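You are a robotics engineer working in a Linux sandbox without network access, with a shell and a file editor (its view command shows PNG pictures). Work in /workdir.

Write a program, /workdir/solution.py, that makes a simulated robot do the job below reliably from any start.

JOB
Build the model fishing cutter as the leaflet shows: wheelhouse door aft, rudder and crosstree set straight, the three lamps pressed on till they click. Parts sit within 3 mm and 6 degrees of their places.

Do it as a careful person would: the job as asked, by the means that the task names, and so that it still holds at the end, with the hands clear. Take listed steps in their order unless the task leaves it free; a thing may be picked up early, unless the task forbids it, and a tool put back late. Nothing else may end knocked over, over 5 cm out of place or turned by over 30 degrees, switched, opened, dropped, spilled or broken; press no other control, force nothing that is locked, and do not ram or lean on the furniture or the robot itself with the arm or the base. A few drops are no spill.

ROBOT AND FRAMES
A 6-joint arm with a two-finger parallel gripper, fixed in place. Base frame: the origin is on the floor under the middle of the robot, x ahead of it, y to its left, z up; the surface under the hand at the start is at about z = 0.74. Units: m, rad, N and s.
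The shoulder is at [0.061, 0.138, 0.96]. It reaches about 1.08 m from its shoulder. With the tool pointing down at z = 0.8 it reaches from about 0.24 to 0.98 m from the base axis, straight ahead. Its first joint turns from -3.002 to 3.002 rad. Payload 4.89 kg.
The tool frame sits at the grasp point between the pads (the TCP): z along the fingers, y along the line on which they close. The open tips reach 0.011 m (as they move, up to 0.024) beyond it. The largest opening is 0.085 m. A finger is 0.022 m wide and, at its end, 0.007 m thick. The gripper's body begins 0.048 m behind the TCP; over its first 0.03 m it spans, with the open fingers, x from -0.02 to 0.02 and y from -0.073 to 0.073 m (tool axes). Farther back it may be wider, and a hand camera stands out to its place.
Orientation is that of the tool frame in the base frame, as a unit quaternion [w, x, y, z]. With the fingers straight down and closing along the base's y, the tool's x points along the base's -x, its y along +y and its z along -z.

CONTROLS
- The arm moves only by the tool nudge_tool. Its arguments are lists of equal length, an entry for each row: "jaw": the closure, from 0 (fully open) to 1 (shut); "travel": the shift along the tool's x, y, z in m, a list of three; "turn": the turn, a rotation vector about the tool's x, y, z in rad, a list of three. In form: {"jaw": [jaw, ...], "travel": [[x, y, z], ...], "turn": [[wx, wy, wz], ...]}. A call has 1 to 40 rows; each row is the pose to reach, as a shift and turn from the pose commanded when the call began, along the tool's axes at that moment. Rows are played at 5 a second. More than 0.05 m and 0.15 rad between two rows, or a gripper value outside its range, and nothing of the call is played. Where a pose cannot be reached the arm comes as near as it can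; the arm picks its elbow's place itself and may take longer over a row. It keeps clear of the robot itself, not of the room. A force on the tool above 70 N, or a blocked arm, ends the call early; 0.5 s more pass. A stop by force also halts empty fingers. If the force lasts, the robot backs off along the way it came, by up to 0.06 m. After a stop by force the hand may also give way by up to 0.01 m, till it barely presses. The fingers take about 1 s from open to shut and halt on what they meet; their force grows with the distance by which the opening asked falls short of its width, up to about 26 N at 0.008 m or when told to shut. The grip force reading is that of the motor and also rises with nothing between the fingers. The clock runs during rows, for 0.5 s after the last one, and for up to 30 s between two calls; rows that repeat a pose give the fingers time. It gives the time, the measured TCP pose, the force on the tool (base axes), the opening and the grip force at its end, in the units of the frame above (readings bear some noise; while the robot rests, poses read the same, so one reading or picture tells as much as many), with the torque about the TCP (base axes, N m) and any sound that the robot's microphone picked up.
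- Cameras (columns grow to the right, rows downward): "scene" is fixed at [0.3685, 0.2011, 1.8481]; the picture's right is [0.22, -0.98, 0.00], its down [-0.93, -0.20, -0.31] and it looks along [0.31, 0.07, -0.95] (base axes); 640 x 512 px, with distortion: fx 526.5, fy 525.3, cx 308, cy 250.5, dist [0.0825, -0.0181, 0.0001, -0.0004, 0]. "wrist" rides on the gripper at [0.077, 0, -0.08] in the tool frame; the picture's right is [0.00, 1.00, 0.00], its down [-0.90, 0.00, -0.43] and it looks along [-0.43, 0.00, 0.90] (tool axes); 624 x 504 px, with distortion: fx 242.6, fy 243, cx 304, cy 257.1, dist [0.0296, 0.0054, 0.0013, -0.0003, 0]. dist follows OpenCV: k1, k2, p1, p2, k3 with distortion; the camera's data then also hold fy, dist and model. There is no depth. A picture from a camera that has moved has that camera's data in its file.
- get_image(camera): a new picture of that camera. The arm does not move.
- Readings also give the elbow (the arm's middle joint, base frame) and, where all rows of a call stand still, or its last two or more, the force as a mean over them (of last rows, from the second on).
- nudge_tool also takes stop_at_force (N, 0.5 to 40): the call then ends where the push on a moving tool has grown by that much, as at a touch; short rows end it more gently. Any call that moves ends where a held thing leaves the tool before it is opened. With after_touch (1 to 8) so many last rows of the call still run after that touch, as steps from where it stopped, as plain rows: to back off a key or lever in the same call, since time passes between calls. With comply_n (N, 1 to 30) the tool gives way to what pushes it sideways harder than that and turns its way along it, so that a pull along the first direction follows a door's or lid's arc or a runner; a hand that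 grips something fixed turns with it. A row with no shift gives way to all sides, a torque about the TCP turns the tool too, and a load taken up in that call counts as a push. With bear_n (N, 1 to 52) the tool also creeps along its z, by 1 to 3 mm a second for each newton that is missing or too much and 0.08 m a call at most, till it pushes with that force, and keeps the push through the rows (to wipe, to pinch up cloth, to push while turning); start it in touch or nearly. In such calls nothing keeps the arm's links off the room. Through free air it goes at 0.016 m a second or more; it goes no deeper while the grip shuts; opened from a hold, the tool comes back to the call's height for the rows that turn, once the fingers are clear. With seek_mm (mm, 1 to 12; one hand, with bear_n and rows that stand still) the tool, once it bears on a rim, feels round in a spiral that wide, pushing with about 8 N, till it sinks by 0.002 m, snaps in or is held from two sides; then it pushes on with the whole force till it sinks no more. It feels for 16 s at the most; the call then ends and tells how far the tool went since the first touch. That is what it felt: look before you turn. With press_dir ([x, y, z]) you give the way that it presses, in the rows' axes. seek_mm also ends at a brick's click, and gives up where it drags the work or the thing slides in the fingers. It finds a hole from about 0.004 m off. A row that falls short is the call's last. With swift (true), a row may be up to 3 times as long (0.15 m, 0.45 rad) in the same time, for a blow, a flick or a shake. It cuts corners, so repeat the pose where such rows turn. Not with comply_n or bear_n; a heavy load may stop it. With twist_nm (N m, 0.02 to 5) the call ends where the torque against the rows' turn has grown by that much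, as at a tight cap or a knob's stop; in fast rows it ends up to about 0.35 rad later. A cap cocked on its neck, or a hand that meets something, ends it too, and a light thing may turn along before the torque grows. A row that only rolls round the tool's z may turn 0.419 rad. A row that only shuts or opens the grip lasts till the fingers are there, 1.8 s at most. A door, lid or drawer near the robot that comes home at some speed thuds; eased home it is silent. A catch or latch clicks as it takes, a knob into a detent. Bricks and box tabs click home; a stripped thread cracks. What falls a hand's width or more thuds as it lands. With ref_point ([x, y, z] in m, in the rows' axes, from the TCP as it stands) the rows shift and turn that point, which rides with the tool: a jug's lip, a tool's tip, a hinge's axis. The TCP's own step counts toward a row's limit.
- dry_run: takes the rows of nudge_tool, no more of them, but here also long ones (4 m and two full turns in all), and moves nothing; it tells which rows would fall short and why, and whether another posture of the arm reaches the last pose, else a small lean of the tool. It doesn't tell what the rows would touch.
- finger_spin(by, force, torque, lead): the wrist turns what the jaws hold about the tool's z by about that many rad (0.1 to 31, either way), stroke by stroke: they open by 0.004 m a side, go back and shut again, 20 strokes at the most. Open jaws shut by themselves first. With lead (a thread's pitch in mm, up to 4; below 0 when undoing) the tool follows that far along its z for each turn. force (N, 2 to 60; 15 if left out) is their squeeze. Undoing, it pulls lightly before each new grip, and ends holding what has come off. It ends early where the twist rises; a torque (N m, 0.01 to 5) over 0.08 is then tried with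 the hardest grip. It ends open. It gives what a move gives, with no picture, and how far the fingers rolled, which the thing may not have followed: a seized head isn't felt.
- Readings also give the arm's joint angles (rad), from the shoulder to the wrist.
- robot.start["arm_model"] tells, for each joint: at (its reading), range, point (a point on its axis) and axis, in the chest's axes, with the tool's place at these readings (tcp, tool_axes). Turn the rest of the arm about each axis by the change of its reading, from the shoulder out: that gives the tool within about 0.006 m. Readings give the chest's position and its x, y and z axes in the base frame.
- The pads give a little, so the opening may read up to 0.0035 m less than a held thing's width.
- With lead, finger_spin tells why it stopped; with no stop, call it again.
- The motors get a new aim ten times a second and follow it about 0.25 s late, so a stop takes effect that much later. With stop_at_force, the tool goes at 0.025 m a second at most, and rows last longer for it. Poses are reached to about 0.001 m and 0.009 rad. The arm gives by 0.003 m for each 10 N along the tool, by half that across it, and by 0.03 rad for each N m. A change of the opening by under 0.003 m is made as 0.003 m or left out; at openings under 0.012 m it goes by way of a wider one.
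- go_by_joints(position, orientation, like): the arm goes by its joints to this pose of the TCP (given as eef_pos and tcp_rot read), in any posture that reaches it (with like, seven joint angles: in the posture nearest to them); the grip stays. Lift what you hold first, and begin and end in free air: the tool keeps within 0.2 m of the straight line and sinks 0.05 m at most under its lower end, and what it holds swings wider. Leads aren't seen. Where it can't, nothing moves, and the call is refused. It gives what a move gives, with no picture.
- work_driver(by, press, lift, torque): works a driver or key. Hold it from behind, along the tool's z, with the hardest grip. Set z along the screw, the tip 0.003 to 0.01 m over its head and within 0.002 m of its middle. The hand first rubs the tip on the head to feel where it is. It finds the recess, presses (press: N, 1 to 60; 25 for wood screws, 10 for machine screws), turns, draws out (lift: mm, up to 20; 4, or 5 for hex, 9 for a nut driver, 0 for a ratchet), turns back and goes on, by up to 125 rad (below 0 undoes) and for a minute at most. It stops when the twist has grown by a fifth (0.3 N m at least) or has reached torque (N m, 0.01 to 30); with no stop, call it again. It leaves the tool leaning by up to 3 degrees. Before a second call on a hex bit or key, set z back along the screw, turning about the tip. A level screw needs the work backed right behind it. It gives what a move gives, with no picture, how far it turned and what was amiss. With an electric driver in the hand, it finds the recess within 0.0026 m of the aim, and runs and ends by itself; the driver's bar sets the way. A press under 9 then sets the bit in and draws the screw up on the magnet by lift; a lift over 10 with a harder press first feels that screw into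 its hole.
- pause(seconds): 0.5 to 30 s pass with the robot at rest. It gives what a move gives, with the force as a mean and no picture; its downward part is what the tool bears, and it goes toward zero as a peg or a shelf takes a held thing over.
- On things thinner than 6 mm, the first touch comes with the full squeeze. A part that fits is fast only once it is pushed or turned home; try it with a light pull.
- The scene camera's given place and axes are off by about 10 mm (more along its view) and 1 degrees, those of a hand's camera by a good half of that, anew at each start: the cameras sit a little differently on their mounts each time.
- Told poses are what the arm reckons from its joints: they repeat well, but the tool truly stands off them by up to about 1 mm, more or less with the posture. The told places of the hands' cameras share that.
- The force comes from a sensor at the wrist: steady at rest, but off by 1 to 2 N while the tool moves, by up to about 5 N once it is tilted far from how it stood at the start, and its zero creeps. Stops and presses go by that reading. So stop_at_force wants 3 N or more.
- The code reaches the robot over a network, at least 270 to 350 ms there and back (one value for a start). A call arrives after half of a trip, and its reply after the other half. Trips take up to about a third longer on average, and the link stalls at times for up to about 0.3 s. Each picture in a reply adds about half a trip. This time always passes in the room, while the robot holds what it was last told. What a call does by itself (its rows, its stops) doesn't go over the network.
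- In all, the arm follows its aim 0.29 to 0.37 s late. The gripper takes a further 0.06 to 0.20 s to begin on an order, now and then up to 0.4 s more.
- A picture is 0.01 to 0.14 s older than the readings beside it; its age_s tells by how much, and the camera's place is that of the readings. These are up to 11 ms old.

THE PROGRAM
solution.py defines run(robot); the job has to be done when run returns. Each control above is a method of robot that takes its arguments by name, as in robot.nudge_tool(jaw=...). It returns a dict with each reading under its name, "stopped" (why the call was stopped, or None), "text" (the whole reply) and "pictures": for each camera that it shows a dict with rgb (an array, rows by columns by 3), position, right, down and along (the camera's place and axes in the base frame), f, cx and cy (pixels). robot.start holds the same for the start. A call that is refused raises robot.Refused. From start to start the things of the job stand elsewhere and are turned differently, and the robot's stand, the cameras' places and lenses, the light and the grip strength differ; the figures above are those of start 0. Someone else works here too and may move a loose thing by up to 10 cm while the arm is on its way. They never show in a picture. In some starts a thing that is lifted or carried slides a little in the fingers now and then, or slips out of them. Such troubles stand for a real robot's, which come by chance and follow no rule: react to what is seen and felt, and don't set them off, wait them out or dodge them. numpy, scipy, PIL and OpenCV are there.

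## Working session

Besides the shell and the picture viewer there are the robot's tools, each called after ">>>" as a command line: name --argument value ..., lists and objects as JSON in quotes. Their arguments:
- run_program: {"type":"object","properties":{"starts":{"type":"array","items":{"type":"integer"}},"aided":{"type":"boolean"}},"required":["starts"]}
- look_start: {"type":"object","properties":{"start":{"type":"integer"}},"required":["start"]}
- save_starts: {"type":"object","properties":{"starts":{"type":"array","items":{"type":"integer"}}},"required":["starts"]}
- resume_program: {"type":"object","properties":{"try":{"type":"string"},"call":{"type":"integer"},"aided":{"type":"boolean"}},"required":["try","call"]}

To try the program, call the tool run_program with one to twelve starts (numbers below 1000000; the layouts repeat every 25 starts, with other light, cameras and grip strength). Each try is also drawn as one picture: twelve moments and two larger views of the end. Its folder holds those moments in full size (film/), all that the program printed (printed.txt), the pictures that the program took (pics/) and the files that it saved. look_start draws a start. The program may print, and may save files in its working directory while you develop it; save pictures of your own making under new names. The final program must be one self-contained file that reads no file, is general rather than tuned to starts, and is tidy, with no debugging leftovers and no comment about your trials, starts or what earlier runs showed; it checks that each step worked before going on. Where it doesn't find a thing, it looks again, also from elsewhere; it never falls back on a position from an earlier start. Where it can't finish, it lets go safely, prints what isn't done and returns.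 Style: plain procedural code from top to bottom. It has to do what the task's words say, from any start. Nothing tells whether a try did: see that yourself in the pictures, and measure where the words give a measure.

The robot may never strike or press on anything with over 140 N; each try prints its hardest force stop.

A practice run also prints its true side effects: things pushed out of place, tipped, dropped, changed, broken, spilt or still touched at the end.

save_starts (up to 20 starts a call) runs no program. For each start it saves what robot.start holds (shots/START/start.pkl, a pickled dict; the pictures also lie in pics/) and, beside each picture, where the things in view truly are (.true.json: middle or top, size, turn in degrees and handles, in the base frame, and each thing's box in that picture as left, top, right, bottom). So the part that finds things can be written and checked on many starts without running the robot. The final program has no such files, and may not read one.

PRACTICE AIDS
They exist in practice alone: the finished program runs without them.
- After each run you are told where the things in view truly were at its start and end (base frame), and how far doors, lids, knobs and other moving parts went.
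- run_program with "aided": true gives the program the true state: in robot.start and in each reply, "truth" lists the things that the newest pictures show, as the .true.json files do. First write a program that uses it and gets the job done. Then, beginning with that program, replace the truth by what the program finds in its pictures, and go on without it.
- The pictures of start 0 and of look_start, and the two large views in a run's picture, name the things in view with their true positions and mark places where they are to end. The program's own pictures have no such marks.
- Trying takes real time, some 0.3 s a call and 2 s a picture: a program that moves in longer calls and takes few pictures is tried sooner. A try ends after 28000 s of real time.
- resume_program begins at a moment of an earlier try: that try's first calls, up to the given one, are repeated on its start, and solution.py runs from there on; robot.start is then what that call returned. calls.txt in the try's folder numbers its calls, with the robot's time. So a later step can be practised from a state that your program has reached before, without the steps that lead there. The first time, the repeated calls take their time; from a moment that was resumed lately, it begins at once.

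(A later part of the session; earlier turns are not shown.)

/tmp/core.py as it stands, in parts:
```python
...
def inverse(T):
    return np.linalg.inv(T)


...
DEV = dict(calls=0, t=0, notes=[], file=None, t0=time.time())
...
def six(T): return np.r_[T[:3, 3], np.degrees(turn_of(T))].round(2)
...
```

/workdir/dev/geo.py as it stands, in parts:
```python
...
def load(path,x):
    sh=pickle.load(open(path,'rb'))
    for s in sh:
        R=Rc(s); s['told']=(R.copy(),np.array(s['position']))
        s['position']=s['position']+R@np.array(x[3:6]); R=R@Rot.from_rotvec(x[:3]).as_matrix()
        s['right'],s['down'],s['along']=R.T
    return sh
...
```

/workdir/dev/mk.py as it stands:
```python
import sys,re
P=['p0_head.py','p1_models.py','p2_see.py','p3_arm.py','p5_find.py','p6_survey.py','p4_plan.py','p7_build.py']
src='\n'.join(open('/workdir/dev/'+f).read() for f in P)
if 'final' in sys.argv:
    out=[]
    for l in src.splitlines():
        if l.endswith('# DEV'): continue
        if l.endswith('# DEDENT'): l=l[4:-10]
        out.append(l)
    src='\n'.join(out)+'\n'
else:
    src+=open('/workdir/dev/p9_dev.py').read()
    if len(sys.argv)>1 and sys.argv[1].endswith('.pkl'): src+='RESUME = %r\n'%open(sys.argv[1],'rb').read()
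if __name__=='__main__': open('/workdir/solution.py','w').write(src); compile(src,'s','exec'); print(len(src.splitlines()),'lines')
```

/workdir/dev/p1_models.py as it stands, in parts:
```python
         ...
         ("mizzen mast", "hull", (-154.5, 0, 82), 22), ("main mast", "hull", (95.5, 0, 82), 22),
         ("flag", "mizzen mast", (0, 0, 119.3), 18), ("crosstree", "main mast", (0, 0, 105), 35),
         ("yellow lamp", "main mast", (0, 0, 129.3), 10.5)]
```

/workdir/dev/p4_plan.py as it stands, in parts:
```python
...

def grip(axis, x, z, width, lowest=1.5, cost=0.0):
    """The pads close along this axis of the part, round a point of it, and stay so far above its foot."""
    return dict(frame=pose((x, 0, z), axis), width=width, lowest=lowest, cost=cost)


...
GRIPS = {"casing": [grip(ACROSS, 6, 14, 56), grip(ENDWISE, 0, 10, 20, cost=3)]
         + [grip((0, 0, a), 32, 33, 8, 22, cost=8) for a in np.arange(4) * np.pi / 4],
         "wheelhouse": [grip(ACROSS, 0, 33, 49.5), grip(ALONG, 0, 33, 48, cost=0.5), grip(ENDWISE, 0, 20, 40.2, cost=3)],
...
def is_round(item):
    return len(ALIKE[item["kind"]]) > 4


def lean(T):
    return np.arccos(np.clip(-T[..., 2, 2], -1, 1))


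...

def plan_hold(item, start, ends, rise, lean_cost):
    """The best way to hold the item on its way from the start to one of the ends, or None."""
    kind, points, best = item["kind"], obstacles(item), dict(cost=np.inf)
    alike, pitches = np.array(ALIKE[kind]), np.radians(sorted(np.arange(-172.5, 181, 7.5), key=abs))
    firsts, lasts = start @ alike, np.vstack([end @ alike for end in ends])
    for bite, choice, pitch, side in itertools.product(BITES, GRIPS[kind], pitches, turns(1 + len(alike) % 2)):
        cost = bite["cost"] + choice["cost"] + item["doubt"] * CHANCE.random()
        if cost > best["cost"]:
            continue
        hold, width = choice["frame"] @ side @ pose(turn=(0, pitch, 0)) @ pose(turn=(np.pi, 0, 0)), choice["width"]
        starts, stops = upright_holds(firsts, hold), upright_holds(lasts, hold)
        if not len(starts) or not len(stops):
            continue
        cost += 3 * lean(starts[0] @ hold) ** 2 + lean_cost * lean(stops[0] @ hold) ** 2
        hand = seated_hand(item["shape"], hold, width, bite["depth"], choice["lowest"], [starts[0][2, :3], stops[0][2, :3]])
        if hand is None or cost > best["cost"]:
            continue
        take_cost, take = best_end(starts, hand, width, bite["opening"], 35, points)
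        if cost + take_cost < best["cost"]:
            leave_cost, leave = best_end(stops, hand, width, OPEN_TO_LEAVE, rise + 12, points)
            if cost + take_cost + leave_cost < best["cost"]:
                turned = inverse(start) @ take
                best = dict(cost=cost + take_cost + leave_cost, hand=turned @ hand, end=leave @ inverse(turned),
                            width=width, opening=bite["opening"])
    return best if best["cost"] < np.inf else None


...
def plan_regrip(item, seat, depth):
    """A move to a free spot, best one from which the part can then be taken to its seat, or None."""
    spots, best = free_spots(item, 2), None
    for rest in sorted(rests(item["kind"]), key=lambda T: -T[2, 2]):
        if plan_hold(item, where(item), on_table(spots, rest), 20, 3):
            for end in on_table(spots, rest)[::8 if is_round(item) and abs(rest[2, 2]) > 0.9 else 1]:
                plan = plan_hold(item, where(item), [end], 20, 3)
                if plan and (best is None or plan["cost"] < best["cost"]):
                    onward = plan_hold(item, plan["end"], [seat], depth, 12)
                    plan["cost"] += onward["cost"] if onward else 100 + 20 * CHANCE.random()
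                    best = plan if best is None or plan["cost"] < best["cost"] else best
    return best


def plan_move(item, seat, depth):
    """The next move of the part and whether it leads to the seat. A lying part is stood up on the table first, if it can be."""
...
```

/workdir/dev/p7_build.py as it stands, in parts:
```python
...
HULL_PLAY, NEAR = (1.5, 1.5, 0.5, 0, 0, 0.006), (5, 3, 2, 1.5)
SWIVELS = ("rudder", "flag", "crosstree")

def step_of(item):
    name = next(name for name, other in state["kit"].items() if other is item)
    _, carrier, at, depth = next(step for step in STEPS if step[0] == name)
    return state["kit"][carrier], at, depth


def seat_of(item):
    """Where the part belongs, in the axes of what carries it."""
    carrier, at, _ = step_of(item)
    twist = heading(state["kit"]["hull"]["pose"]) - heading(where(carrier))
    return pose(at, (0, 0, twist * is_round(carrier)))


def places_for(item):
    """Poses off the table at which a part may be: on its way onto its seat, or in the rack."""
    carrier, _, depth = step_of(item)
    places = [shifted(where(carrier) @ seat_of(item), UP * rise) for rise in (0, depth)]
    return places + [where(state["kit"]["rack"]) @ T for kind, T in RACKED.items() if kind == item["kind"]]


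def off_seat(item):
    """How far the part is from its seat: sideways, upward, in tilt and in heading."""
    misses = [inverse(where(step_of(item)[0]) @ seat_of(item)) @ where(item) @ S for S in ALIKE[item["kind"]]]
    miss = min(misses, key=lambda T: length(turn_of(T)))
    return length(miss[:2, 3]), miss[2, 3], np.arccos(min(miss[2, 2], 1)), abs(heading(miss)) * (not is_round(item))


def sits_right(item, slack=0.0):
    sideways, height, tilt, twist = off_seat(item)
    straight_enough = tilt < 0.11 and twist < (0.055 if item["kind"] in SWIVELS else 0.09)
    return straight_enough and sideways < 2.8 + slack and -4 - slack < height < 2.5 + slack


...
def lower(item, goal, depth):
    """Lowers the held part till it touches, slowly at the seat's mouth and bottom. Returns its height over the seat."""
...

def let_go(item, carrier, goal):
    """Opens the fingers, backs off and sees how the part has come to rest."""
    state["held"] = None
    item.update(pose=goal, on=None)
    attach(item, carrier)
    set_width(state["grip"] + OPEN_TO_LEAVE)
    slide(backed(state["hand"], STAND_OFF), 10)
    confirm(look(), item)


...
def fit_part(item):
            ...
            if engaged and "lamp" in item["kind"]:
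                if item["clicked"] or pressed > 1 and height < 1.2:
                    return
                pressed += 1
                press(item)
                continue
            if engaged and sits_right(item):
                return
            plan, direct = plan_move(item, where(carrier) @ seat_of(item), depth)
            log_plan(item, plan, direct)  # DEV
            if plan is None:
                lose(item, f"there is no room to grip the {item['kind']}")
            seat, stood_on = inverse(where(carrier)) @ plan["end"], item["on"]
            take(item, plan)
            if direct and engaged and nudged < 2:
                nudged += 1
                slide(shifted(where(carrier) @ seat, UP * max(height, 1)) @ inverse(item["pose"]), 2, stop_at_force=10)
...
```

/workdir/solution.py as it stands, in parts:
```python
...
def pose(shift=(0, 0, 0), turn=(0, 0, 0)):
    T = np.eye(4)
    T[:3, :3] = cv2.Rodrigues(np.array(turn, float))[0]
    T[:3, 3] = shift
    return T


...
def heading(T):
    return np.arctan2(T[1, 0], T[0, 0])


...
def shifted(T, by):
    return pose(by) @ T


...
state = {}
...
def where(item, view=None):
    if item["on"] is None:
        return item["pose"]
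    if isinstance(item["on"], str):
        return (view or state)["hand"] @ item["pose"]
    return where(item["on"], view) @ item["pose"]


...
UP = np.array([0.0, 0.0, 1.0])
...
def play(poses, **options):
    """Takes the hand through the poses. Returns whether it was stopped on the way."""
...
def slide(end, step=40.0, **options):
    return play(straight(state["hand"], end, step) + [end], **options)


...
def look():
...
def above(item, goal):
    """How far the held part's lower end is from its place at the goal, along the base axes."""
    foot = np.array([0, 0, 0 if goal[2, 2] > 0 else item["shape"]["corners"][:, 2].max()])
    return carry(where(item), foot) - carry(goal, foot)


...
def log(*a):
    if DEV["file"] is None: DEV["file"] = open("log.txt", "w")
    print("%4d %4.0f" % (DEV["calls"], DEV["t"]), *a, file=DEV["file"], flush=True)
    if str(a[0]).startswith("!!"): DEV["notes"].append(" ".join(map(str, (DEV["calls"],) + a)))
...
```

```bash
cd /workdir/dev; python lv.py 012_start8 195 272 | cut -c1-170; cat > t25.py <<'E'
exec(open('h.py').read())
r=sys.argv[1]; k=sys.argv[2]; out=[]; last=None
for f in sorted(glob.glob('/workdir/runs/%s/v*.pkl'%r)):
    d=pickle.load(open(f,'rb')); h=[u for u in d['truth'] or [] if u['name']=='cutter hull']
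    for u in d['truth'] or []:
        if u['name']==k:
            x=(u['yaw'],u['tilt'])
            out.append('%s%s'%(f[-7:-4],'' if x==last else ':%s/%s'%x)); last=x
print(r,k,' '.join(out))
E
for s in 0 3 8; do python t25.py 012_start$s rudder; done | cut -c1-700
```

```text
201  stock rack 1 0.54
201  locate red lamp 0.79 [220.51 -545.72 746.31 92.91 -58.72 -126.49]
201  plan False ((7.96), 14.6, 'lean', ([5., 8.]), ([220.51, -545.72, 746.31, 92.91, -58.72, -126.49])) cpu 1293
205  confirm red lamp 0.71 [-0.37 -0.47 -0.08 -2.49 2.13 0.5]
212  play 17 {'saf': 4} [-0.5 -1. 12.3] [0.6 0. 1.6] 14.8 stopped in row 8: F
212  lowered [-0.47 -0.96 1.74]
215  confirm red lamp 0.73 [0.85 0.84 -1.36 -2.03 2.03 -0.]
215 == red lamp attempt 2
215  plan False ((4.18), 14.6, 'lean', ([45., 45.]), ([222.21, -577.62, 747.58, 97.42, 2.44, -67.17])) cpu 1414
217  confirm red lamp 0.81 [-0.07 -0.1 -0.01 0.1 -0.1 -0.]
224  play 17 {'saf': 4} [-0.3 -0.2 10.] [0.6 -2.8 -1.3] 14.8 stopped in row 11: F
224  lowered [-0.19 -0.35 -0.16]
227  confirm red lamp 0.95 [0.68 -0.19 0.03 -0. -0. -0.45]
227 == red lamp attempt 3
227  plan True ((0.19), 14.6, 'lean', ([0., 0.]), ([190.76, -578.35, 740.57, 0. , -0. , -45.45])) cpu 1497
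229  confirm red lamp 0.89 [-0.85 0.41 0.03 -0. -0. -0.27]
235  hover red lamp 0.61 [-0. 0. 0.1] [-0.04 0.18 0.]
237  play 26 {'saf': 4} [-0.3 -0. 12.1] [0.5 -0.4 1.1] 14.8 stopped in row 18: F
237  lowered [-0.39 0.01 1.86]
238  play 10 {'saf': 11} [-0. -0.1 8.5] [-0.1 -0.5 1.8] 14.8 stopped in row 9: F
238  pushed 11 [-0.43 -0.14 1.86]
239  play 13 {'saf': 16} [0.5 -0.2 8.8] [0.8 -1.1 0.8] 14.8 stopped in row 12: F ['heard: snap'] snap
239  pushed 16 [0.12 -0.38 -0.34] snap
242  confirm red lamp 0.69 [0.21 -0.21 -0.28 -0.58 -0.22 -0.07]
242 == red lamp attempt 4
242  off seat [0.29 -0.28 0.01 0.] True
242 == hatch attempt 0
242  plan True ((1.78), 56, 'lean', ([0., 0.]), ([188.71, -840.83, 740.54, 0. , 0. , -89.78])) cpu 1593
244  confirm hatch 0.77 [1.24 0.25 -0.43 0. 0. 0.09]
248  play 23 [-104.5 -104. 86.2] [0.1 0. 0.1] 3.2 stopped in row 13: the held thing left the tool ['heard: thud, thud'] thud, thud
248 !! mishap: the hatch slipped out
249 == hatch attempt 1
257  stock crosstree 3 0.09
257  locate hatch 0.62 [139.05 -725.51 740.54 0. 0. 66.43]
257  locate crosstree 0.85 [124.26 -753.69 740.54 0. 0. 76.48]
257  plan True ((1.87), 56, 'lean', ([0., 0.]), ([139.05, -725.51, 740.54, 0. , 0. , 66.43])) cpu 1692
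260  confirm hatch 0.7 [-0.32 -0.4 0.03 0. 0. 0.55]
266  hover hatch 0.57 [-0.3 0.3 5.2] [-0.62 -2.78 0.37]
268  play 24 {'saf': 4} [-0.2 0.1 10.2] [-0.4 -0.1 1.1] 56.0 stopped in row 17: F
268  lowered [-0.13 0.17 -0.02]
271  confirm hatch 0.77 [-0.4 -0.13 -0.94 -0.47 0.91 0.12]
271 == hatch attempt 2
271  off seat [0.42 -0.94 0.02 0.] False
271 == box attempt 0
271  plan True ((1.78), 48, 'lean', ([8., 8.]), ([448.42, -829.66, 740.54, 0. , 0. , 76.78])) cpu 1797
012_start0 rudder 002:-117.0/3 004 006 008 010 012 014 016 018 020 022 024 030 035 037 044:57.0/113 046 048 050 053 063:-45.0/113 066 077:90.0/0 080 087:176.0/0 092:176.0/3 094 097 103 108 110 116 121 123 129 134 136 146 148 158 160 166 173 175 185 188 198 200 206 214 216 222 227 229 235 240 242 248 253 255 261 266 268 274 279 281 287 292 295 301 306 308 314 320 322 328 333 335 345 347 353 360 368 382:175.0/3 384 390 397 404 416 418 424 433 442 455 457 463 472 481 495 497 503 512:174.0/3 521 535 537 543 550 557 569 571 577 584:173.0/3 591 603 605 611 618 625:172.0/3 637 639 645 652 657 667 669 675 680 685 695 697 703 708 713:171.0/3 723 725 731 738 743 753 755 761 766 771 781
012_start3 rudder 002:-144.0/3 004 006 008 010 012 014 016 018 020 022 026 032 034 036 038 041 047 052 055 062:-134.0/0 068:-134.0/3 071 078 080 082 085 088 094 099 101 107 113 115 121 127 131 141 143 149 156 158 168 170 176 183 185 191 196 198 204 209 211 217 222 224 230 235 237 243 248 250 256 262:-133.0/3 265 271 276 279 285 291 294 300 305 308 318 320 326 333 340 352 354 360 367 374 386 388 394 401 408:-132.0/3 420 422 428 435 442 454 456 462 469:-131.0/3 476 488 490 496 503 510:-130.0/3 522 524 530 537:-129.0/3 544 556 560 562 564 567 569 571 573 575 577 579 581 583 585 587 589 591 593 595 598 600 602 604 606 608 610
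012_start8 rudder 002:-158.0/3 004 006 008 010 012 014 016 018 020 022 025 032 041 050 070 072 074 077 079 086 092 095 103:43.0/2 109:43.0/3 111 115 117 119 121 124 130 135:42.0/3 138 144 149 151 157 162 164 175 177 183 190 194 196 198 201 205 215 217 227 229 235 242 244 251:54.0/3 253 255 257 260 266 271 274 281 286 288 294 300 302 308 313 315 321 326 328 335 340 343 349 354 356 363 372:53.0/3 374 382 384 390 395 397 407 409 415 422:52.0/3 429 441 443 449 457 466 480 482 488 495 502 514 516 522 529 536 548 550 556 563 570 582 584 590 597 604 616 618 624 631 640 654 656 662 669 676 688 690 696 703 710 722 724 730 737 745 757 759 765 772 779 791 793 799 806 813 825 827 833 840 847 859
```

```bash
cd /workdir/dev; sed -n '1,3p;344,348p' ../runs/012_start0/calls.txt | cut -c1-200; ls ../runs/012_start0/s03*; python mk.py ../runs/012_start0/s0345.pkl; cat >> ../solution.py <<'E'

def push_home(item, goal, depth):
    mast = state["kit"]["main mast"]; mast["pose"] = pose((95.5, 0, 82)); goal = where(mast) @ pose((0, 0, 129.3)) @ pose(turn=(0, 0, heading(goal) - heading(where(mast))))
    log("hand axes", state["hand"][:3, 0], state["hand"][:3, 1])
    for dx, dy in itertools.product(np.arange(-3, 3.1, 1), np.arange(-2, 2.1, 1)):
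        g = shifted(goal, (dx, dy, 0))
        slide(shifted(state["hand"], UP * (depth + 3 - above(item, goal)[2])), 2.5)
        off = above(item, g)
        play([shifted(state["hand"], -off * (1, 1, 0) - UP * k) for k in (0, 0, 1, 2, 3, 4, 5, 6, 7, 8)], stop_at_force=3)
        log("TAP", dx, dy, above(item, goal))
    look()
    slide(shifted(state["hand"], UP * 20), 4)
    raise SystemExit
E
```

```text
1 3.1 s nudge_tool
2 3.5 s get_image
3 6.8 s nudge_tool
344 1094.5 s nudge_tool
345 1095.0 s get_image
346 1099.1 s nudge_tool
347 1099.5 s get_image
348 1103.6 s nudge_tool
../runs/012_start0/s0306.pkl
../runs/012_start0/s0320.pkl
../runs/012_start0/s0333.pkl
../runs/012_start0/s0345.pkl
../runs/012_start0/s0382.pkl
1579 lines
```

>>> resume_program --try "012_start0" --call 345 --aided true

```text
start 0: the program ran to its end; ended at 1280 s after 81 calls; force stops 0; side effects: cutter top lamp is still touched; picture: runs/013_start0/film.png
truly, at the start (base frame, m): cutter hull middle [0.755, 0.38, 0.821], turned 176.0 degrees; engine casing middle [0.637, 0.015, 0.76], turned -71.0 degrees; wheelhouse middle [0.496, -0.161, 0.76], turned -70.0 degrees; wheelhouse roof middle [0.481, 0.147, 0.744], turned -123.0 degrees; funnel middle [0.718, 0.127, 0.764], turned 99.0 degrees; fish hatch middle [0.603, 0.249, 0.755], turned -98.0 degrees; lifebuoy middle [0.557, 0.495, 0.745], turned 173.0 degrees; fish box middle [0.683, 0.224, 0.751], turned 9.0 degrees; fish box middle [0.74, -0.069, 0.751], turned -19.0 degrees; capstan middle [0.459, 0.483, 0.752], turned -68.0 degrees; main mast middle [0.72, 0.582, 0.822], turned -117.0 degrees; crosstree middle [0.465, -0.065, 0.744], turned -79.0 degrees; mizzen mast middle [0.684, 0.638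, 0.82], turned -117.0 degrees; danish flag middle [0.627, 0.649, 0.782], turned -117.0 degrees; rudder middle [0.577, 0.677, 0.792], turned -117.0 degrees; red side lamp middle [0.637, 0.503, 0.747], turned -118.0 degrees
truly, at the end (base frame, m): cutter hull middle [0.755, 0.38, 0.821], turned 176.0 degrees; engine casing middle [0.835, 0.375, 0.842], turned 176.0 degrees; wheelhouse middle [0.855, 0.373, 0.862], turned 176.0 degrees; wheelhouse roof middle [0.855, 0.374, 0.886], turned 176.0 degrees; funnel middle [0.803, 0.377, 0.866], turned 114.0 degrees; fish hatch middle [0.748, 0.38, 0.842], turned 176.0 degrees; lifebuoy middle [0.748, 0.38, 0.848], turned 161.0 degrees; fish box middle [0.699, 0.383, 0.835], turned -4.0 degrees; fish box middle [0.698, 0.382, 0.853], turned -3.0 degrees; capstan middle [0.615, 0.388, 0.834], turned -79.0 degrees; main mast middle [0.658, 0.386, 0.892], turned -124.0 degrees; crosstree middle [0.658, 0.386, 0.931], turned -3.0 degrees; mizzen mast middle [0.942, 0.368, 0.89], turned 176.0 degrees; danish flag middle [0.93, 0.369, 0.956], turned 178.0 degrees; rudder middle [0.967, 0.366, 0.798], turned 176.0 degrees; red side lamp middle [0.854, 0.357, 0.904], turned -151.0 degrees
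```

```bash
cd /workdir/dev; grep -a "TAP\|hand axes\|hover\|carrier\|base" ../runs/013_start0/log.txt | cut -c11-120; grep -a "play" ../runs/013_start0/log.txt | sed -n '10,16p' | cut -c1-140
```

```text
  base hull 0.9 [ 0.07 -0.02  0.16  0.    0.   -0.  ]
  carrier main mast 0.59 [96.68  0.25 82.63  0.08  0.19 59.96]
  hover yellow lamp 0.57 [-0.5  0.2 -0.1] [ 0.09 -0.42  0.  ]
hand axes [-0.98 -0.2   0.01] [-0.2   0.98  0.  ]
TAP -3.0 -2.0 [-2.49 -1.7   9.99]
TAP -3.0 -1.0 [-3.49 -0.9  10.19]
TAP -3.0 0.0 [-2.49 -0.5   9.99]
TAP -3.0 1.0 [-3.59  1.1  10.19]
TAP -3.0 2.0 [-2.49  1.6  10.19]
TAP -2.0 -2.0 [-1.89 -1.6  10.09]
TAP -2.0 -1.0 [-2.29 -1.8  10.19]
TAP -2.0 0.0 [-2.09  0.4  10.19]
TAP -2.0 1.0 [-1.99  0.8  10.09]
TAP -2.0 2.0 [-2.29  1.8  10.19]
TAP -1.0 -2.0 [-1.19 -1.9  10.19]
TAP -1.0 -1.0 [-0.39 -0.8   5.39]
TAP -1.0 0.0 [-1.19 -0.8   4.99]
TAP -1.0 1.0 [-0.69  1.3  10.19]
TAP -1.0 2.0 [-0.69  2.5  10.19]
TAP 0.0 -2.0 [ 0.31 -2.7  10.19]
TAP 0.0 -1.0 [ 0.11 -0.3   4.79]
TAP 0.0 0.0 [ 0.11 -0.2   5.99]
TAP 0.0 1.0 [-0.39  1.1   5.89]
TAP 0.0 2.0 [0.81 1.5  4.69]
TAP 1.0 -2.0 [ 1.01 -1.4   9.89]
TAP 1.0 -1.0 [ 1.31 -1.5   9.99]
TAP 1.0 0.0 [ 0.91 -0.2   5.29]
TAP 1.0 1.0 [0.91 0.9  5.99]
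TAP 1.0 2.0 [1.51 2.1  9.99]
TAP 2.0 -2.0 [ 1.71 -1.8   9.99]
TAP 2.0 -1.0 [ 2.81 -1.6   9.99]
TAP 2.0 0.0 [1.41 0.5  5.29]
TAP 2.0 1.0 [ 2.11  0.7  10.09]
TAP 2.0 2.0 [ 1.71  1.7  10.09]
TAP 3.0 -2.0 [ 3.61 -1.9   9.99]
TAP 3.0 -1.0 [ 2.51 -1.   10.09]
TAP 3.0 0.0 [ 3.81 -0.7   9.99]
TAP 3.0 1.0 [ 2.91  1.4  10.09]
TAP 3.0 2.0 [2.91 2.6  9.99]
 357 1124    play 3  [0.1 0.  0.1] [-0.9 -0.1 -0.5] 14.8   
 358 1126    play 10 {'stop_at_force': 3} [-0.5  0.1  4.6] [-0.2 -0.8  0.3] 14.8 stopped in row 8: the force on the tool changed by as much 
 359 1128    play 3  [-0.1  0.3 -0.3] [-1.  -0.3 -0.6] 14.8   
 360 1131    play 10 {'stop_at_force': 3} [ 0.5 -0.5  4.8] [-0.8 -1.   0.1] 14.8 stopped in row 8: the force on the tool changed by as much 
 361 1132    play 3  [0.1 0.  0.5] [-0.4 -0.6 -0.5] 14.8   
 362 1135    play 10 {'stop_at_force': 3} [-0.6  0.1  4.2] [-0.2 -0.1  0.3] 14.8 stopped in row 9: the force on the tool changed by as much 
 363 1137    play 3  [-0.2  0.1 -0.1] [-0.9 -0.1 -0.5] 14.8   
```

```bash
cd /workdir/dev; cat p5_find.py; grep -a -B3 "left the tool" ../runs/0*/log.txt | grep -a "go \|left the" | cut -c1-190
```

```text
# ---------------------------------------------------------------- finding things by their colours

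FLAT = np.array([1, 1, 0, 0, 0, 1])
SEEN, FOUND = 0.42, 0.55


def outline_table(views):
    spots = [np.zeros((0, 2))]
    for view in views:
        rgb = cv2.blur(view["rgb"], (3, 3))
        green = (rgb[..., 1] > 1.12 * rgb[..., 0]) & (rgb[..., 1] > 1.1 * rgb[..., 2]) & (rgb[..., 1] > 50)
        _, label, stats, _ = cv2.connectedComponentsWithStats(cv2.erode(green.astype(np.uint8), np.ones((3, 3))))
        uv = np.argwhere((label > 0) & (stats[label, 4] > 2500))[::5, ::-1]
        if len(uv):
            spots.append(at_height(view, uv, state["table"])[:, :2])
    if len(spots) == 1:
        raise GiveUp("the table does not show")
    state["corners"] = cv2.boxPoints(cv2.minAreaRect(np.float32(np.vstack(spots)))).astype(float)
    state["sides"] = ConvexHull(state["corners"]).equations


def inside_table(spots):
    return -(np.asarray(spots)[..., :2] @ state["sides"][:, :2].T + state["sides"][:, 2]).max(-1)


def table_grid(spacing):
    spans = (np.arange(low, high, spacing) for low, high in zip(state["corners"].min(0), state["corners"].max(0)))
    spots = np.stack(np.meshgrid(*spans), -1).reshape(-1, 2)
    return spots[inside_table(spots) > 0]


def tones(rgb):
    """Brightness and two colour differences: shade changes mainly the first."""
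    return np.asarray(rgb, np.float32) @ np.float32([[1 / 3, 1, 0], [1 / 3, -1, -1], [1 / 3, 0, 1]])


def misfit(seen, wanted):
    bright, red, blue = np.moveaxis(seen - wanted, -1, 0)
    bright = bright - np.clip(bright, -50 - 0.4 * wanted[..., 0], 50)
    tolerance = 13 + 0.22 * np.hypot(wanted[..., 1], wanted[..., 2])
    return 1 - np.exp(-(bright / 30) ** 2 - (red ** 2 + blue ** 2) / tolerance ** 2)


def paint(item):
    """Random points on the open surface of the item and of what it carries: place, normal and tone."""
    rows = []
    for part in [item] + riders(item):
        body, T = part["shape"], inverse(where(item)) @ where(part)
        triangles = np.vstack([s["triangles"] for s in body["solids"]])
        owner = np.concatenate([np.full(len(s["triangles"]), k) for k, s in enumerate(body["solids"])])
        normals = np.cross(triangles[:, 1] - triangles[:, 0], triangles[:, 2] - triangles[:, 0])
        area = length(normals) * np.isfinite(body["colours"][owner, 0])
        pick = CHANCE.choice(len(area), int(area.sum() * 150 / item["shape"]["radius"] ** 2), p=area / area.sum())
        points = np.sum(CHANCE.dirichlet((1, 1, 1), len(pick))[:, :, None] * triangles[pick], 1)
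        inside = np.array([s["corners"].mean(0) for s in body["solids"]])[owner[pick]]
        normals = unit(normals[pick]) * np.sign(np.sum(normals[pick] * (points - inside), 1))[:, None]
        free = (body["planes"] @ np.c_[points + 0.02 * normals, np.ones(len(pick))].T).max(1).min(0) > 0
        rows.append(np.c_[carry(T, points), normals @ T[:3, :3].T, tones(body["colours"][owner[pick]])][free])
    return CHANCE.permutation(np.vstack(rows))[:400]


def explain(view):
    """Notes for each pixel how far off the known things lie, and how little it looks like them."""
    h, w = view["rgb"].shape[:2]
    grid = np.stack(np.meshgrid(np.arange(1, w + 1, 3), np.arange(1, h + 1, 3)), -1)
    directions = rays(view, grid)
    depth, colour, owner = cast(view, directions, known() + view["fingers"])
    beyond = (owner < 0) & (inside_table(eye(view) + directions * depth[:, None]) < 5)
    layers = np.float32(np.c_[tones(colour), depth, beyond]).reshape(grid.shape[:2] + (5,)).repeat(3, 0).repeat(3, 1)[:h, :w]
    view["tones"], view["depth"] = tones(view["rgb"]), layers[..., 3]
    near = [np.roll(layers[..., :3], by, (0, 1)) for by in ((0, 0), (2, 2), (-2, 2), (2, -2), (-2, -2))]
    view["surprise"] = np.where(layers[..., 4], 0.6, np.min([misfit(view["tones"], tone) for tone in near], 0))


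def probe(view, points):
    """Whether the view shows each point, and the surprise and the tone there."""
    uv = pixels(view, points)
    shown = in_picture(view, uv)
    u, v = np.moveaxis(np.where(shown[..., None], uv + 0.5, 0).astype(int), -1, 0)
    surprise = view["surprise"][v, u]
    shown &= (view["depth"][v, u] > length(points - eye(view)) - 3) & np.isfinite(surprise)
    return shown, np.where(shown, surprise, 0), view["tones"][v, u]


def likeness(views, samples, poses):
    """For each pose: how much better the part there explains the views than the known things do."""
    points = samples[:, :3] @ poses[:, :3, :3].transpose(0, 2, 1) + poses[:, None, :3, 3]
    normals = samples[:, 3:6] @ poses[:, :3, :3].transpose(0, 2, 1)
    gain = np.zeros(len(poses))
    for view in views:
        some = np.flatnonzero(in_picture(view, pixels(view, points[:, :12])).any(1))
        shown, surprise, tone = probe(view, points[some])
        sight = eye(view) - points[some]
        weight = shown * np.maximum(np.sum(normals[some] * unit(sight), -1), 0) * 300 / length(sight)
        gain[some] += np.mean(weight * (surprise - misfit(tone, samples[:, 6:])), 1)
    return gain


def climb(views, samples, T, spread):
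    """A random search for the likeliest pose near T. Returns its likeness and the pose."""
    about = samples[:, :3].mean(0)
    for scale in (1, 1, 0.7, 0.5, 0.3, 0.2):
        poses = np.array([T] + [displaced(T, about, step) for step in CHANCE.normal(size=(60, 6)) * spread * scale])
        score = likeness(views, samples, poses)
        T = poses[score.argmax()]
    return score.max(), T


@functools.lru_cache(None)
def rests(kind):
    """The ways in which a part can lie on a flat top at height 0, the steadiest first."""
    body, downs = SHAPES[kind], []
    planes, middle = ConvexHull(body["corners"]).equations, skin(body).mean(0)
    heights = -(planes[:, :3] @ middle + planes[:, 3])
    for i in np.argsort(heights):
        steady = np.max(planes[:, :3] @ (middle + planes[i, :3] * heights[i]) + planes[:, 3]) < 1e-3 and heights[i] < 52
        if steady and all(down @ S[:3, :3] @ planes[i, :3] < 0.8 for down in downs for S in ALIKE[kind]):
            downs.append(planes[i, :3])
    lying = [pose(turn=Rotation.align_vectors([-UP], [down])[0].as_rotvec()) for down in downs]
    return [shifted(T, -UP * carry(T, body["corners"])[:, 2].min()) for T in lying]


def guesses(views, item, ways, on_deck=False):
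    """The likeliest poses of the item, resting in one of these ways on the table or the deck, best first."""
    body, samples, found = item["shape"], paint(item), []
    spacing = np.clip(body["radius"] / 5, 5, 30)
    spots, floor, free = table_grid(spacing), state["table"], FLAT
    if on_deck:
        x, y, _ = carry(inverse(state["kit"]["hull"]["pose"]), np.c_[spots, 0 * spots[:, 0]]).T
        spots, floor, free = spots[np.abs(y) < np.interp(x, *np.transpose(RAIL)[:2], -1, -1)], floor + 86, 1
    for rest in ways:
        upper = samples[samples[:, 3:6] @ rest[2, :3] > -0.3]
        middle = carry(rest, upper[upper[:, 3:6] @ rest[2, :3] > 0.3, :3]).mean(0)
        points = np.c_[spots, np.full(len(spots), floor + middle[2])]
        shown, surprise = np.sum([probe(view, points)[:2] for view in views], 0)
        seeds = points[np.argsort(-surprise / (shown + 0.5))[:min(500, np.sum(surprise > 0.3 * shown + 0.1))]]
        turned = [pose(turn=(0, 0, a)) @ shifted(rest, -middle) for a in np.arange(16) * np.pi / 8]
        poses = np.tile(turned, (len(seeds), 1, 1))
        poses[:, :3, 3] += np.repeat(seeds, len(turned), 0)
        score, middles = likeness(views, upper[:40], poses), poses[:, :3, :3] @ body["middle"] + poses[:, :3, 3]
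        for _ in range(4):
            if score.max(initial=0) > 0:
                best = score.argmax()
                found.append(climb(views, samples, poses[best], free * np.r_[[0.6 * spacing] * 3, [0.25] * 3]) + (free,))
                score[length(middles - middles[best]) < body["radius"]] = 0
    return sorted((guess for guess in found if guess[0] > 0.02), key=lambda guess: -guess[0])


def match(views, item, found):
    """Fits the item's edges at each guess, turned every way. Keeps the best pose and returns the share of edges found."""
    body, samples, best = item["shape"], paint(item), (0, 0, item["pose"], None, None)
    slack = max(body["radius"] / 12, 3)
    reaches = (20, 14, 10, 7) * bool(slack > 8) + (5, 3, 2, 1.5)
    for (_, T, free), quarter in itertools.product([guess for guess in found[:6] if guess[0] > 0.4 * found[0][0]], range(4)):
        spread = free * np.r_[[slack] * 3, [0.15] * 3]
        score, item["pose"] = climb(views, samples, displaced(T, body["middle"], np.r_[0, 0, 0, UP * quarter * np.pi / 2]), spread)
        showing = best_views(views, item, 4)
        if score > 0.45 * found[0][0] and showing:
            share = np.mean(fit(showing, [item] + riders(item), [(item, 1.5 * spread)], reaches))
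            log("      ", item["kind"], round(score, 2), round(share, 2), six(item["pose"]))  # DEV
            best = max(best, (share + 0.3 * score / found[0][0], share, item["pose"], showing, spread), key=lambda b: b[0])
    _, share, item["pose"], showing, spread = best
    for _ in range(3):
        if slack > 8 and 0 < share < FOUND + 0.1:
            share = refit(showing, item, 0.7 * spread, 5, reaches)
    return share


def locate(views, item):
    """Looks for a lost thing in the views: first the way it usually lies, then every way and on the deck too."""
    kind, last = item["kind"], item["pose"]
    for view in views:
        explain(view)
    share = 0
    if not item["fell"] and kind not in RACKED:
        share = match(views, item, guesses(views, item, rests(kind)[:1] if "lamp" in kind else [np.eye(4)]))
    if share < FOUND and kind in GRIPS:
        found = guesses(views, item, rests(kind)) + guesses(views, item, rests(kind), on_deck=True)
        for T in [last] + places_for(item):
            found.append(climb(views, paint(item), T, np.array([3, 3, 6, 0.1, 0.1, 0.2])) + (1,))
        share = match(views, item, sorted((guess for guess in found if guess[0] > 0.02), key=lambda guess: -guess[0]))
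    item["lost"] = share < FOUND
    if item["lost"]:
        item["pose"] = last
    log(" locate", kind, round(share, 2), six(item["pose"]))  # DEV


def calibrate(views, guess):
    """Finds the hull's pose and the camera's true seat on the hand from views at several rolls of the hand."""
    hull, camera = thing("plain hull", guess), state["camera"]
    samples = paint(hull)
    for view in views:
        explain(view)
    for along, turn in itertools.product((0, 20, -20), turns(2)):
        camera["pose"] = CAMERA_MOUNT @ pose((0, 0, along))
        seen = [climb([view], samples, guess @ turn, FLAT * (20, 20, 0, 0, 0, 0.1))[1] for view in views]
        slopes = np.vstack([np.c_[np.eye(2), -view["hand"][:2, :2]] for view in views])
        x, y, dx, dy = np.linalg.lstsq(slopes, np.concatenate([T[:2, 3] for T in seen]), rcond=None)[0]
        hull["pose"] = pose((x, y, state["table"]), (0, 0, np.angle(sum(np.exp(1j * heading(T)) for T in seen))))
        camera["pose"] = shifted(camera["pose"], (dx, dy, 0))
        share = fit(views, [hull], [(camera, MOUNT_PLAY), (hull, (15, 15, 1, 0, 0, 0.1))], (24, 20, 16, 12, 10, 8, 6, 4, 3, 2))[0]
        log("  calibrate", round(share, 2), np.round([dx, dy]))  # DEV
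        if share > FOUND:
            return hull["pose"]
    camera["pose"] = CAMERA_MOUNT
    return None
../runs/010_start0/log.txt-  59  202   go [854. 374. 980.] height 849 spare 4.6 [-2, 20]
../runs/010_start0/log.txt:  60  206    play 35  [-180.2 -414.9  -82.5] [-0.3 -0.7 -0.2] 1.2 stopped in row 13: the held thing left the tool; the commanded pose is now the measured one ['hea
../runs/010_start11/log.txt:  28  110    play 6  [-0.1  0.1 -0.4] [ 0.5 -0.9 -0.8] 30.8 stopped in row 6: the held thing left the tool; the commanded pose is now the measured one  
../runs/010_start3/log.txt: 488 1677    play 19 {'stop_at_force': 4} [ 0.1 -0.6 14.3] [-0.7 -0.8 -0.1] 0.0 stopped in row 4: the held thing left the tool; the commanded pose is now the measu
../runs/012_start0/log.txt-  40  151   go [949. 369. 906.] height 1027 spare 2.0 [-8, 1]
../runs/012_start0/log.txt:  41  154    play 24  [-166.2   88.8   -2.2] [ 0.3 -0.7 -0.2] 0.0 stopped in row 5: the held thing left the tool; the commanded pose is now the measured one  
../runs/012_start3/log.txt:  29  119    play 6  [ 0.   0.5 -0.2] [-0.5  0.2 -0.8] 36.0 stopped in row 6: the held thing left the tool; the commanded pose is now the measured one  
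../runs/012_start8/log.txt- 247  884   go [ 461. -634.  898.] height 984 spare 2.0 [-2, 18]
../runs/012_start8/log.txt: 248  888    play 23  [-104.5 -104.    86.2] [0.1 0.  0.1] 3.2 stopped in row 13: the held thing left the tool; the commanded pose is now the measured one ['heard:
```

```bash
cd /workdir/dev; for s in 0 1 5 10; do python t25.py 012_start$s "danish flag" | sed 's/ [0-9]* / /g;s/ [0-9]* / /g;s/ [0-9]* / /g;s/ [0-9]* / /g;s/ [0-9]* / /g;s/ [0-9]* / /g' | cut -c1-300;  python t25.py 012_start$s "mizzen mast" | sed 's/ [0-9]* / /g;s/ [0-9]* / /g;s/ [0-9]* / /g;s/ [0-9]* / /g;s/ [0-9]* / /g;s/ [0-9]* / /g' | cut -c1-300; done; for s in 5 10; do python lv.py 012_start$s 0 9999 | awk '/inspect flag|inspect mizzen|inspect rudder|inspect crosstree|== flag/{p=1} /== crosstree|inspect main|inspect wheel|inspect yellow/{p=0} p' | cut -c1-150; done
```

```text
012_start0 danish flag 002:-117.0/3 279 314:178.0/1 320:178.0/2 360:178.0/4 368:178.0/6 382:178.0/7 495:179.0/7 652:180.0/7 781
012_start0 mizzen mast 002:-117.0/2 279 287:175.0/1 292:176.0/2 708 781
012_start1 danish flag 002:-142.0/3 045:-143.0/3 259:-143.0/4 273:-134.0/1 279:-136.0/3 337
012_start1 mizzen mast 002:-142.0/2 045:-143.0/2 244:-138.0/0 250:-136.0/2 337
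012_start5 danish flag 002:-123.0/3 060:-124.0/3 276:-133.0/1 282:-130.0/5 295:-130.0/6 352:-133.0/4 370
012_start5 mizzen mast 002:-123.0/2 249:-134.0/0 254:-133.0/2 370
012_start10 danish flag 002:-150.0/3 275:-136.0/1 284:-147.0/6 295:-140.0/3 337:-140.0/5 344:-140.0/6 374:-139.0/6 392
012_start10 mizzen mast 002:-150.0/2 246:-138.0/0 252:-137.0/2 392
268 == flag attempt 0
268  plan True ((0.7), 14, 'lean', ([3., 1.]), ([649.37, -395.02, 765.27, -2.72, -1.46, -123.43])) cpu 1579
270  confirm flag 0.7 [0.22 -0.52 -0.2 0.09 -0.05 -0.34]
276  carrier mizzen mast 0.63 [-154.76 0.68 82.27 0.14 -1.26 0.2]
276  hover flag 0.64 [-0.3 -0. -0.3] [-0.05 -0.27 -0.18]
278  play 30 {'saf': 4} [0. -0.2 9.2] [0.1 0.2 0.8] 14.1 stopped in row 26: F
278  lowered [0.01 -0.19 -1.69]
279  drawn [3.01 3.61 -1.79]
282  confirm flag 0.55 [-1.16 -0.69 -0.46 0.53 -0.73 2.07]
282 == flag attempt 1
282  off seat [1.35 -0.46 0.02 0.04] False
341  inspect rudder 4 0.92 [0.19 0.92 0.05 0.03]
341  inspect mizzen mast 4 0.67 [0.42 0.67 0.03 0.01]
341  inspect flag 4 0.83 [0.65 -1.17 0.07 0.06]
341  inspect crosstree 4 0.86 [0.36 -0.38 0.01 0.01]
341 == flag attempt 0
341  off seat [0.65 -1.17 0.07 0.06] False
341  plan True ((0.93), 14, 'lean', ([6., 2.]), ([538.54, -543.63, 940.81, -6.62, -2.45, -129.57])) cpu 2102
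344  confirm flag 0.71 [0.18 -0.27 -0.14 -0.69 0.35 -0.47]
348  play 12 {'saf': 4} [0.4 0.1 8.9] [0.6 0.4 0.4] 14.1 stopped in row 7: F
348  lowered [-0.38 -0.69 -1.57]
349  drawn [3.02 2.61 -1.47]
352  confirm flag 0.67 [-0.8 0.22 -1.08 0.23 -0.32 0.38]
352 == flag attempt 1
352  off seat [0.83 -1.08 0.01 0.01] False
370  inspect casing 4 0.77 [0.63 -0.34 0.01 0.]
370  inspect rudder 4 0.92 [0.16 0.79 0.05 0.03]
370  inspect mizzen mast 4 0.68 [0.38 0.52 0.03 0.01]
370  inspect flag 4 0.82 [0.28 -1.41 0.03 0.01]
370  inspect crosstree 4 0.86 [1.2 -0.01 0.02 0.01]
266 == flag attempt 0
266  plan True ((0.87), 14, 'lean', ([3., 1.]), ([730.4 , -429.98, 765.71, -3.3 , -0.88, -150.19])) cpu 1426
269  base rack 0.69 [-0.02 -0.07 -0.19 0. 0. 0.12]
269  confirm flag 0.66 [-0.69 -0.41 -0.28 0.06 0.4 0.37]
275  carrier mizzen mast 0.66 [-154.53 0.53 82.86 0.15 -1.12 -1.02]
275  hover flag 0.44 [-0.3 0.8 0.1] [0.1 -1.12 -0.88]
277  play 30 {'saf': 4} [-0.3 -0.2 25.9] [-0.1 0.2 1.9] 14.0 stopped in row 14: F
277  lowered [-0.33 -0.17 15.52]
278  play 2 {'bear_n': 8, 'seek_mm': 2} [1.7 -1.2 -0.1] [-0.1 0.2 8.4] 14.0
278  sought [1.36 -1.53 15.41]
279  play 22 {'saf': 4} [0.2 -0.1 26.2] [-0.2 -0.2 2.2] 14.0 stopped in row 5: F
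279  lowered [1.49 -1.65 15.62]
280  play 2 {'bear_n': 8, 'seek_mm': 4} [2.8 -0.3 -18.6] [-0.3 0. 1.8] 14.0 stopped in row 2: it sank and bears again, or is held from two sides
280  sought [4.22 -1.97 -2.98]
281  drawn [7.28 0.74 -2.88]
284  confirm flag 0.71 [-1.15 1.62 -0.65 -3.42 -1.87 -8.67]
284 == flag attempt 1
284  off seat [1.99 -0.65 0.07 0.15] False
284  plan True ((1.81), 14, 'lean', ([4., 1.]), ([523.73, -584.16, 941.77, -5.22, 2.53, -146.57])) cpu 1655
287  base hull 0.83 [-1. -0.1 0.16 0. 0. 0.03]
287  confirm flag 0.7 [-0.36 1.17 -0.04 1.21 -0.28 -0.97]
291  play 13 {'saf': 4} [0.2 0.1 9.9] [-0.1 -0.1 1.3] 14.0 stopped in row 7: F
291  lowered [-0.11 0.29 -0.96]
292  drawn [3.29 3.29 -0.96]
295  confirm flag 0.56 [-1.47 -0.44 -0.74 -0.07 -0.77 -1.04]
295 == flag attempt 2
295  off seat [1.53 -0.74 0.01 0.02] False
363  inspect rudder 4 0.85 [0.35 0.85 0.05 0.02]
363  inspect mizzen mast 4 0.64 [0.26 0.58 0.03 0.01]
363  inspect flag 4 0.77 [0.39 -0.94 0.05 0.06]
363  inspect crosstree 4 0.88 [0.28 -0.36 0.01 0.04]
363 == flag attempt 0
363  off seat [0.39 -0.94 0.05 0.06] False
363  plan True ((0.89), 14, 'lean', ([5., 2.]), ([521.98, -582.87, 941. , -5.7 , -2.66, -139.81])) cpu 2332
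366  confirm flag 0.7 [0.23 -0.31 0.24 -0.57 -0.16 0.09]
370  play 13 {'saf': 4} [0.5 0.2 9.9] [-0.3 -0.1 1.3] 14.0 stopped in row 7: F
370  lowered [-0.01 0.02 -1.07]
371  drawn [2.99 3.02 -0.77]
374  confirm flag 0.51 [-0.74 -0.47 -0.35 -0.4 -1.1 -1.41]
374 == flag attempt 1
374  off seat [0.88 -0.35 0.02 0.02] False
392  inspect casing 4 0.75 [0.55 -0.13 0. 0.]
392  inspect rudder 4 0.83 [0.34 0.66 0.06 0.01]
392  inspect mizzen mast 4 0.64 [0.28 0.51 0.03 0.]
392  inspect flag 4 0.78 [0.45 -0.97 0.06 0.04]
392  inspect crosstree 4 0.85 [0.51 -0.23 0.01 0.04]
```

```bash
cd /workdir/dev; python - <<'E'
import re
def sub(f,a,b,n=1):
    s=open(f).read(); assert s.count(a)>=1,(f,a); open(f,'w').write(s.replace(a,b) if n==0 else s.replace(a,b,n))
sub('p1_models.py','''("flag", "mizzen mast", (0, 0, 119.3), 18), ("crosstree", "main mast", (0, 0, 105), 35),
         ("yellow lamp", "main mast", (0, 0, 129.3), 10.5)]''','''("flag", "mizzen mast", (0, 0, 119.3), 16.5), ("crosstree", "hull", (95.5, 0, 187), 35),
         ("yellow lamp", "hull", (95.5, 0, 211.3), 10.5)]''')
sub('p7_build.py','''    carrier, at, _ = step_of(item)
    twist = heading(state["kit"]["hull"]["pose"]) - heading(where(carrier))
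    return pose(at, (0, 0, twist * is_round(carrier)))
''','''XX''')
sub('p7_build.py','''def seat_of(item):
    """Where the part belongs, in the axes of what carries it."""
XX''','''def seat_of(item):
    """Where the part belongs."""
    carrier, at, _ = step_of(item)
    return where(carrier) @ pose(at)
''')
sub('p7_build.py','''    carrier, _, depth = step_of(item)
    places = [shifted(where(carrier) @ seat_of(item), UP * rise) for rise in (0, depth)]''','''    places = [shifted(seat_of(item), UP * rise) for rise in (0, step_of(item)[2])]''')
sub('p7_build.py','inverse(where(step_of(item)[0]) @ seat_of(item)) @ where(item)','inverse(seat_of(item)) @ where(item)')
sub('p7_build.py','plan_move(item, where(carrier) @ seat_of(item), depth)','plan_move(item, seat_of(item), depth)')
sub('p7_build.py','''SWIVELS = ("rudder", "flag", "crosstree")''','''SWIVELS, ON_MASTS = ("rudder", "flag", "crosstree"), ("flag", "crosstree", "yellow lamp")
TAPS = [np.sqrt(k + 1.5) * np.array([np.cos(2.4 * k), np.sin(2.4 * k), 0]) for k in range(18)]''')
sub('p7_build.py','''    straight_enough = tilt < 0.11 and twist''','''    straight_enough = tilt < (0.055 if item["kind"] == "flag" else 0.11) and twist''')
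s=open('p7_build.py').read()
a=s.index('def push_home'); b=s.index('def let_go')
s=s[:a]+'''def find_way_in(item, goal, depth):
    """Lowers the part into its seat, feeling for the way in if it lands on the rim. Returns whether it went in."""
    enough, height = min(0.48 * depth, 5), lower(item, goal, depth)
    # A mast sways along with what slides on its tip, so there the part is lifted and tried a little aside.
    for aside in TAPS if item["kind"] in ON_MASTS else ():
        if height > depth - 3:
            slide(shifted(state["hand"], UP * 3.5), 2)
            height = lower(item, shifted(goal, aside), depth)
    for reach in (2, 4):
        if height > enough and not (item["kind"] in ON_MASTS and height > depth - 3):
            play([state["hand"]] * 2, bear_n=8, seek_mm=reach, press_dir=(-state["hand"][2, :3]).tolist())
            log("  sought", above(item, goal))  # DEV
            height = above(item, goal)[2]
            if enough < height < depth - 1.5:
                height = lower(item, goal, depth)
    return -7 < height < 0.48 * depth


def click_on(item):
    """Pushes the held lamp down, harder each time, till it is heard to click."""
    for force in (11, 16, 22, 28):
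        if "snap" not in state["sounds"]:
            way = state["hand"][:3, :3] @ (state["hand"][2, :3] * (0.5, 0.5, 1))
            slide(shifted(state["hand"], -way / way[2] * (force / 2 + 3)), 1, stop_at_force=force)
            log("  pushed", force, state["hand"][:3, 3], state["sounds"])  # DEV
    item["clicked"] = "snap" in state["sounds"]


def brace_flag(item):
    """Leans the held flag forward and draws its foot aft against the pin, so that it has no room left to droop."""
    braced = where(item) @ pose((-6, 0, 0), (0, 0.05, 0))
    slide(braced @ inverse(item["pose"]), 0.5, stop_at_force=3)
    log("  drawn", six(inverse(braced) @ where(item)))  # DEV


def push_home(item, goal, depth):
    state["sounds"] = ""
    if not find_way_in(item, goal, depth):
        return False
    if "lamp" in item["kind"]:
        click_on(item)
    if item["kind"] == "flag":
        brace_flag(item)
    return True


'''+s[b:]
open('p7_build.py','w').write(s)
sub('p4_plan.py','''def grip(axis, x, z, width, lowest=1.5, cost=0.0):
    """The pads close along this axis of the part, round a point of it, and stay so far above its foot."""
    return dict(frame=pose((x, 0, z), axis), width=width, lowest=lowest, cost=cost)''','''def grip(axis, x, z, width, lowest=1.5, cost=0.0, firm=True):
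    """The pads close along this axis of the part, round a point of it, and stay so far above its foot."""
    return dict(frame=pose((x, 0, z), axis), width=width, lowest=lowest, cost=cost, firm=firm)''')
sub('p4_plan.py','32, 33, 8, 22, cost=8)','32, 33, 8, 22, cost=8, firm=False)')
sub('p4_plan.py','def plan_hold(item, start, ends, rise, lean_cost):','def plan_hold(item, start, ends, rise, seating):')
sub('p4_plan.py','''        if cost > best["cost"]:
            continue
        hold,''','''        if cost > best["cost"] or seating and not choice["firm"]:
            continue
        hold,''')
sub('p4_plan.py','lean_cost * lean(stops','(12 if seating else 3) * lean(stops')
sub('p4_plan.py',', 20, 3)',', 20, False)',0)
sub('p4_plan.py','depth, 12)','depth, True)',0)
E
cat t13.py; grep -n "is_round\|heading(" p*_*.py | cut -c1-140
```

```text
exec(open('h.py').read())
for s in map(int,sys.argv[1:]):
    thaw(pickle.load(open('/tmp/state%d.pkl'%s,'rb')))
    out=[]; t0=time.time()
    for name,*_ in STEPS:
        item=state['kit'][name]; carrier,_,depth=step_of(item); txt=name[:8]
        for k in range(4):
            plan,direct=plan_move(item,where(carrier)@seat_of(item),depth)
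            if plan is None: txt+=' NONE'; break
            txt+=' %s%d/%d(%.1f)'%('' if direct else 'R',*np.degrees([lean(where(item)@plan['hand']),lean(plan['end']@plan['hand'])]).round(),plan['cost'])
            if direct: break
            item.update(pose=plan['end'],on=None)
        item.update(pose=plan['end'] if plan and direct else where(carrier)@seat_of(item),on=None); attach(item,carrier)
        out.append(txt)
    print(s,round(time.time()-t0),' | '.join(out),flush=True)
p0_head.py:33:def heading(T):
p4_plan.py:36:def is_round(item):
p4_plan.py:126:            for end in on_table(spots, rest)[::8 if is_round(item) and abs(rest[2, 2]) > 0.9 else 1]:
p5_find.py:200:        hull["pose"] = pose((x, y, state["table"]), (0, 0, np.angle(sum(np.exp(1j * heading(T)) for T in seen))))
p7_build.py:32:    return length(miss[:2, 3]), miss[2, 3], np.arccos(min(miss[2, 2], 1)), abs(heading(miss)) * (not is_round(item))
```

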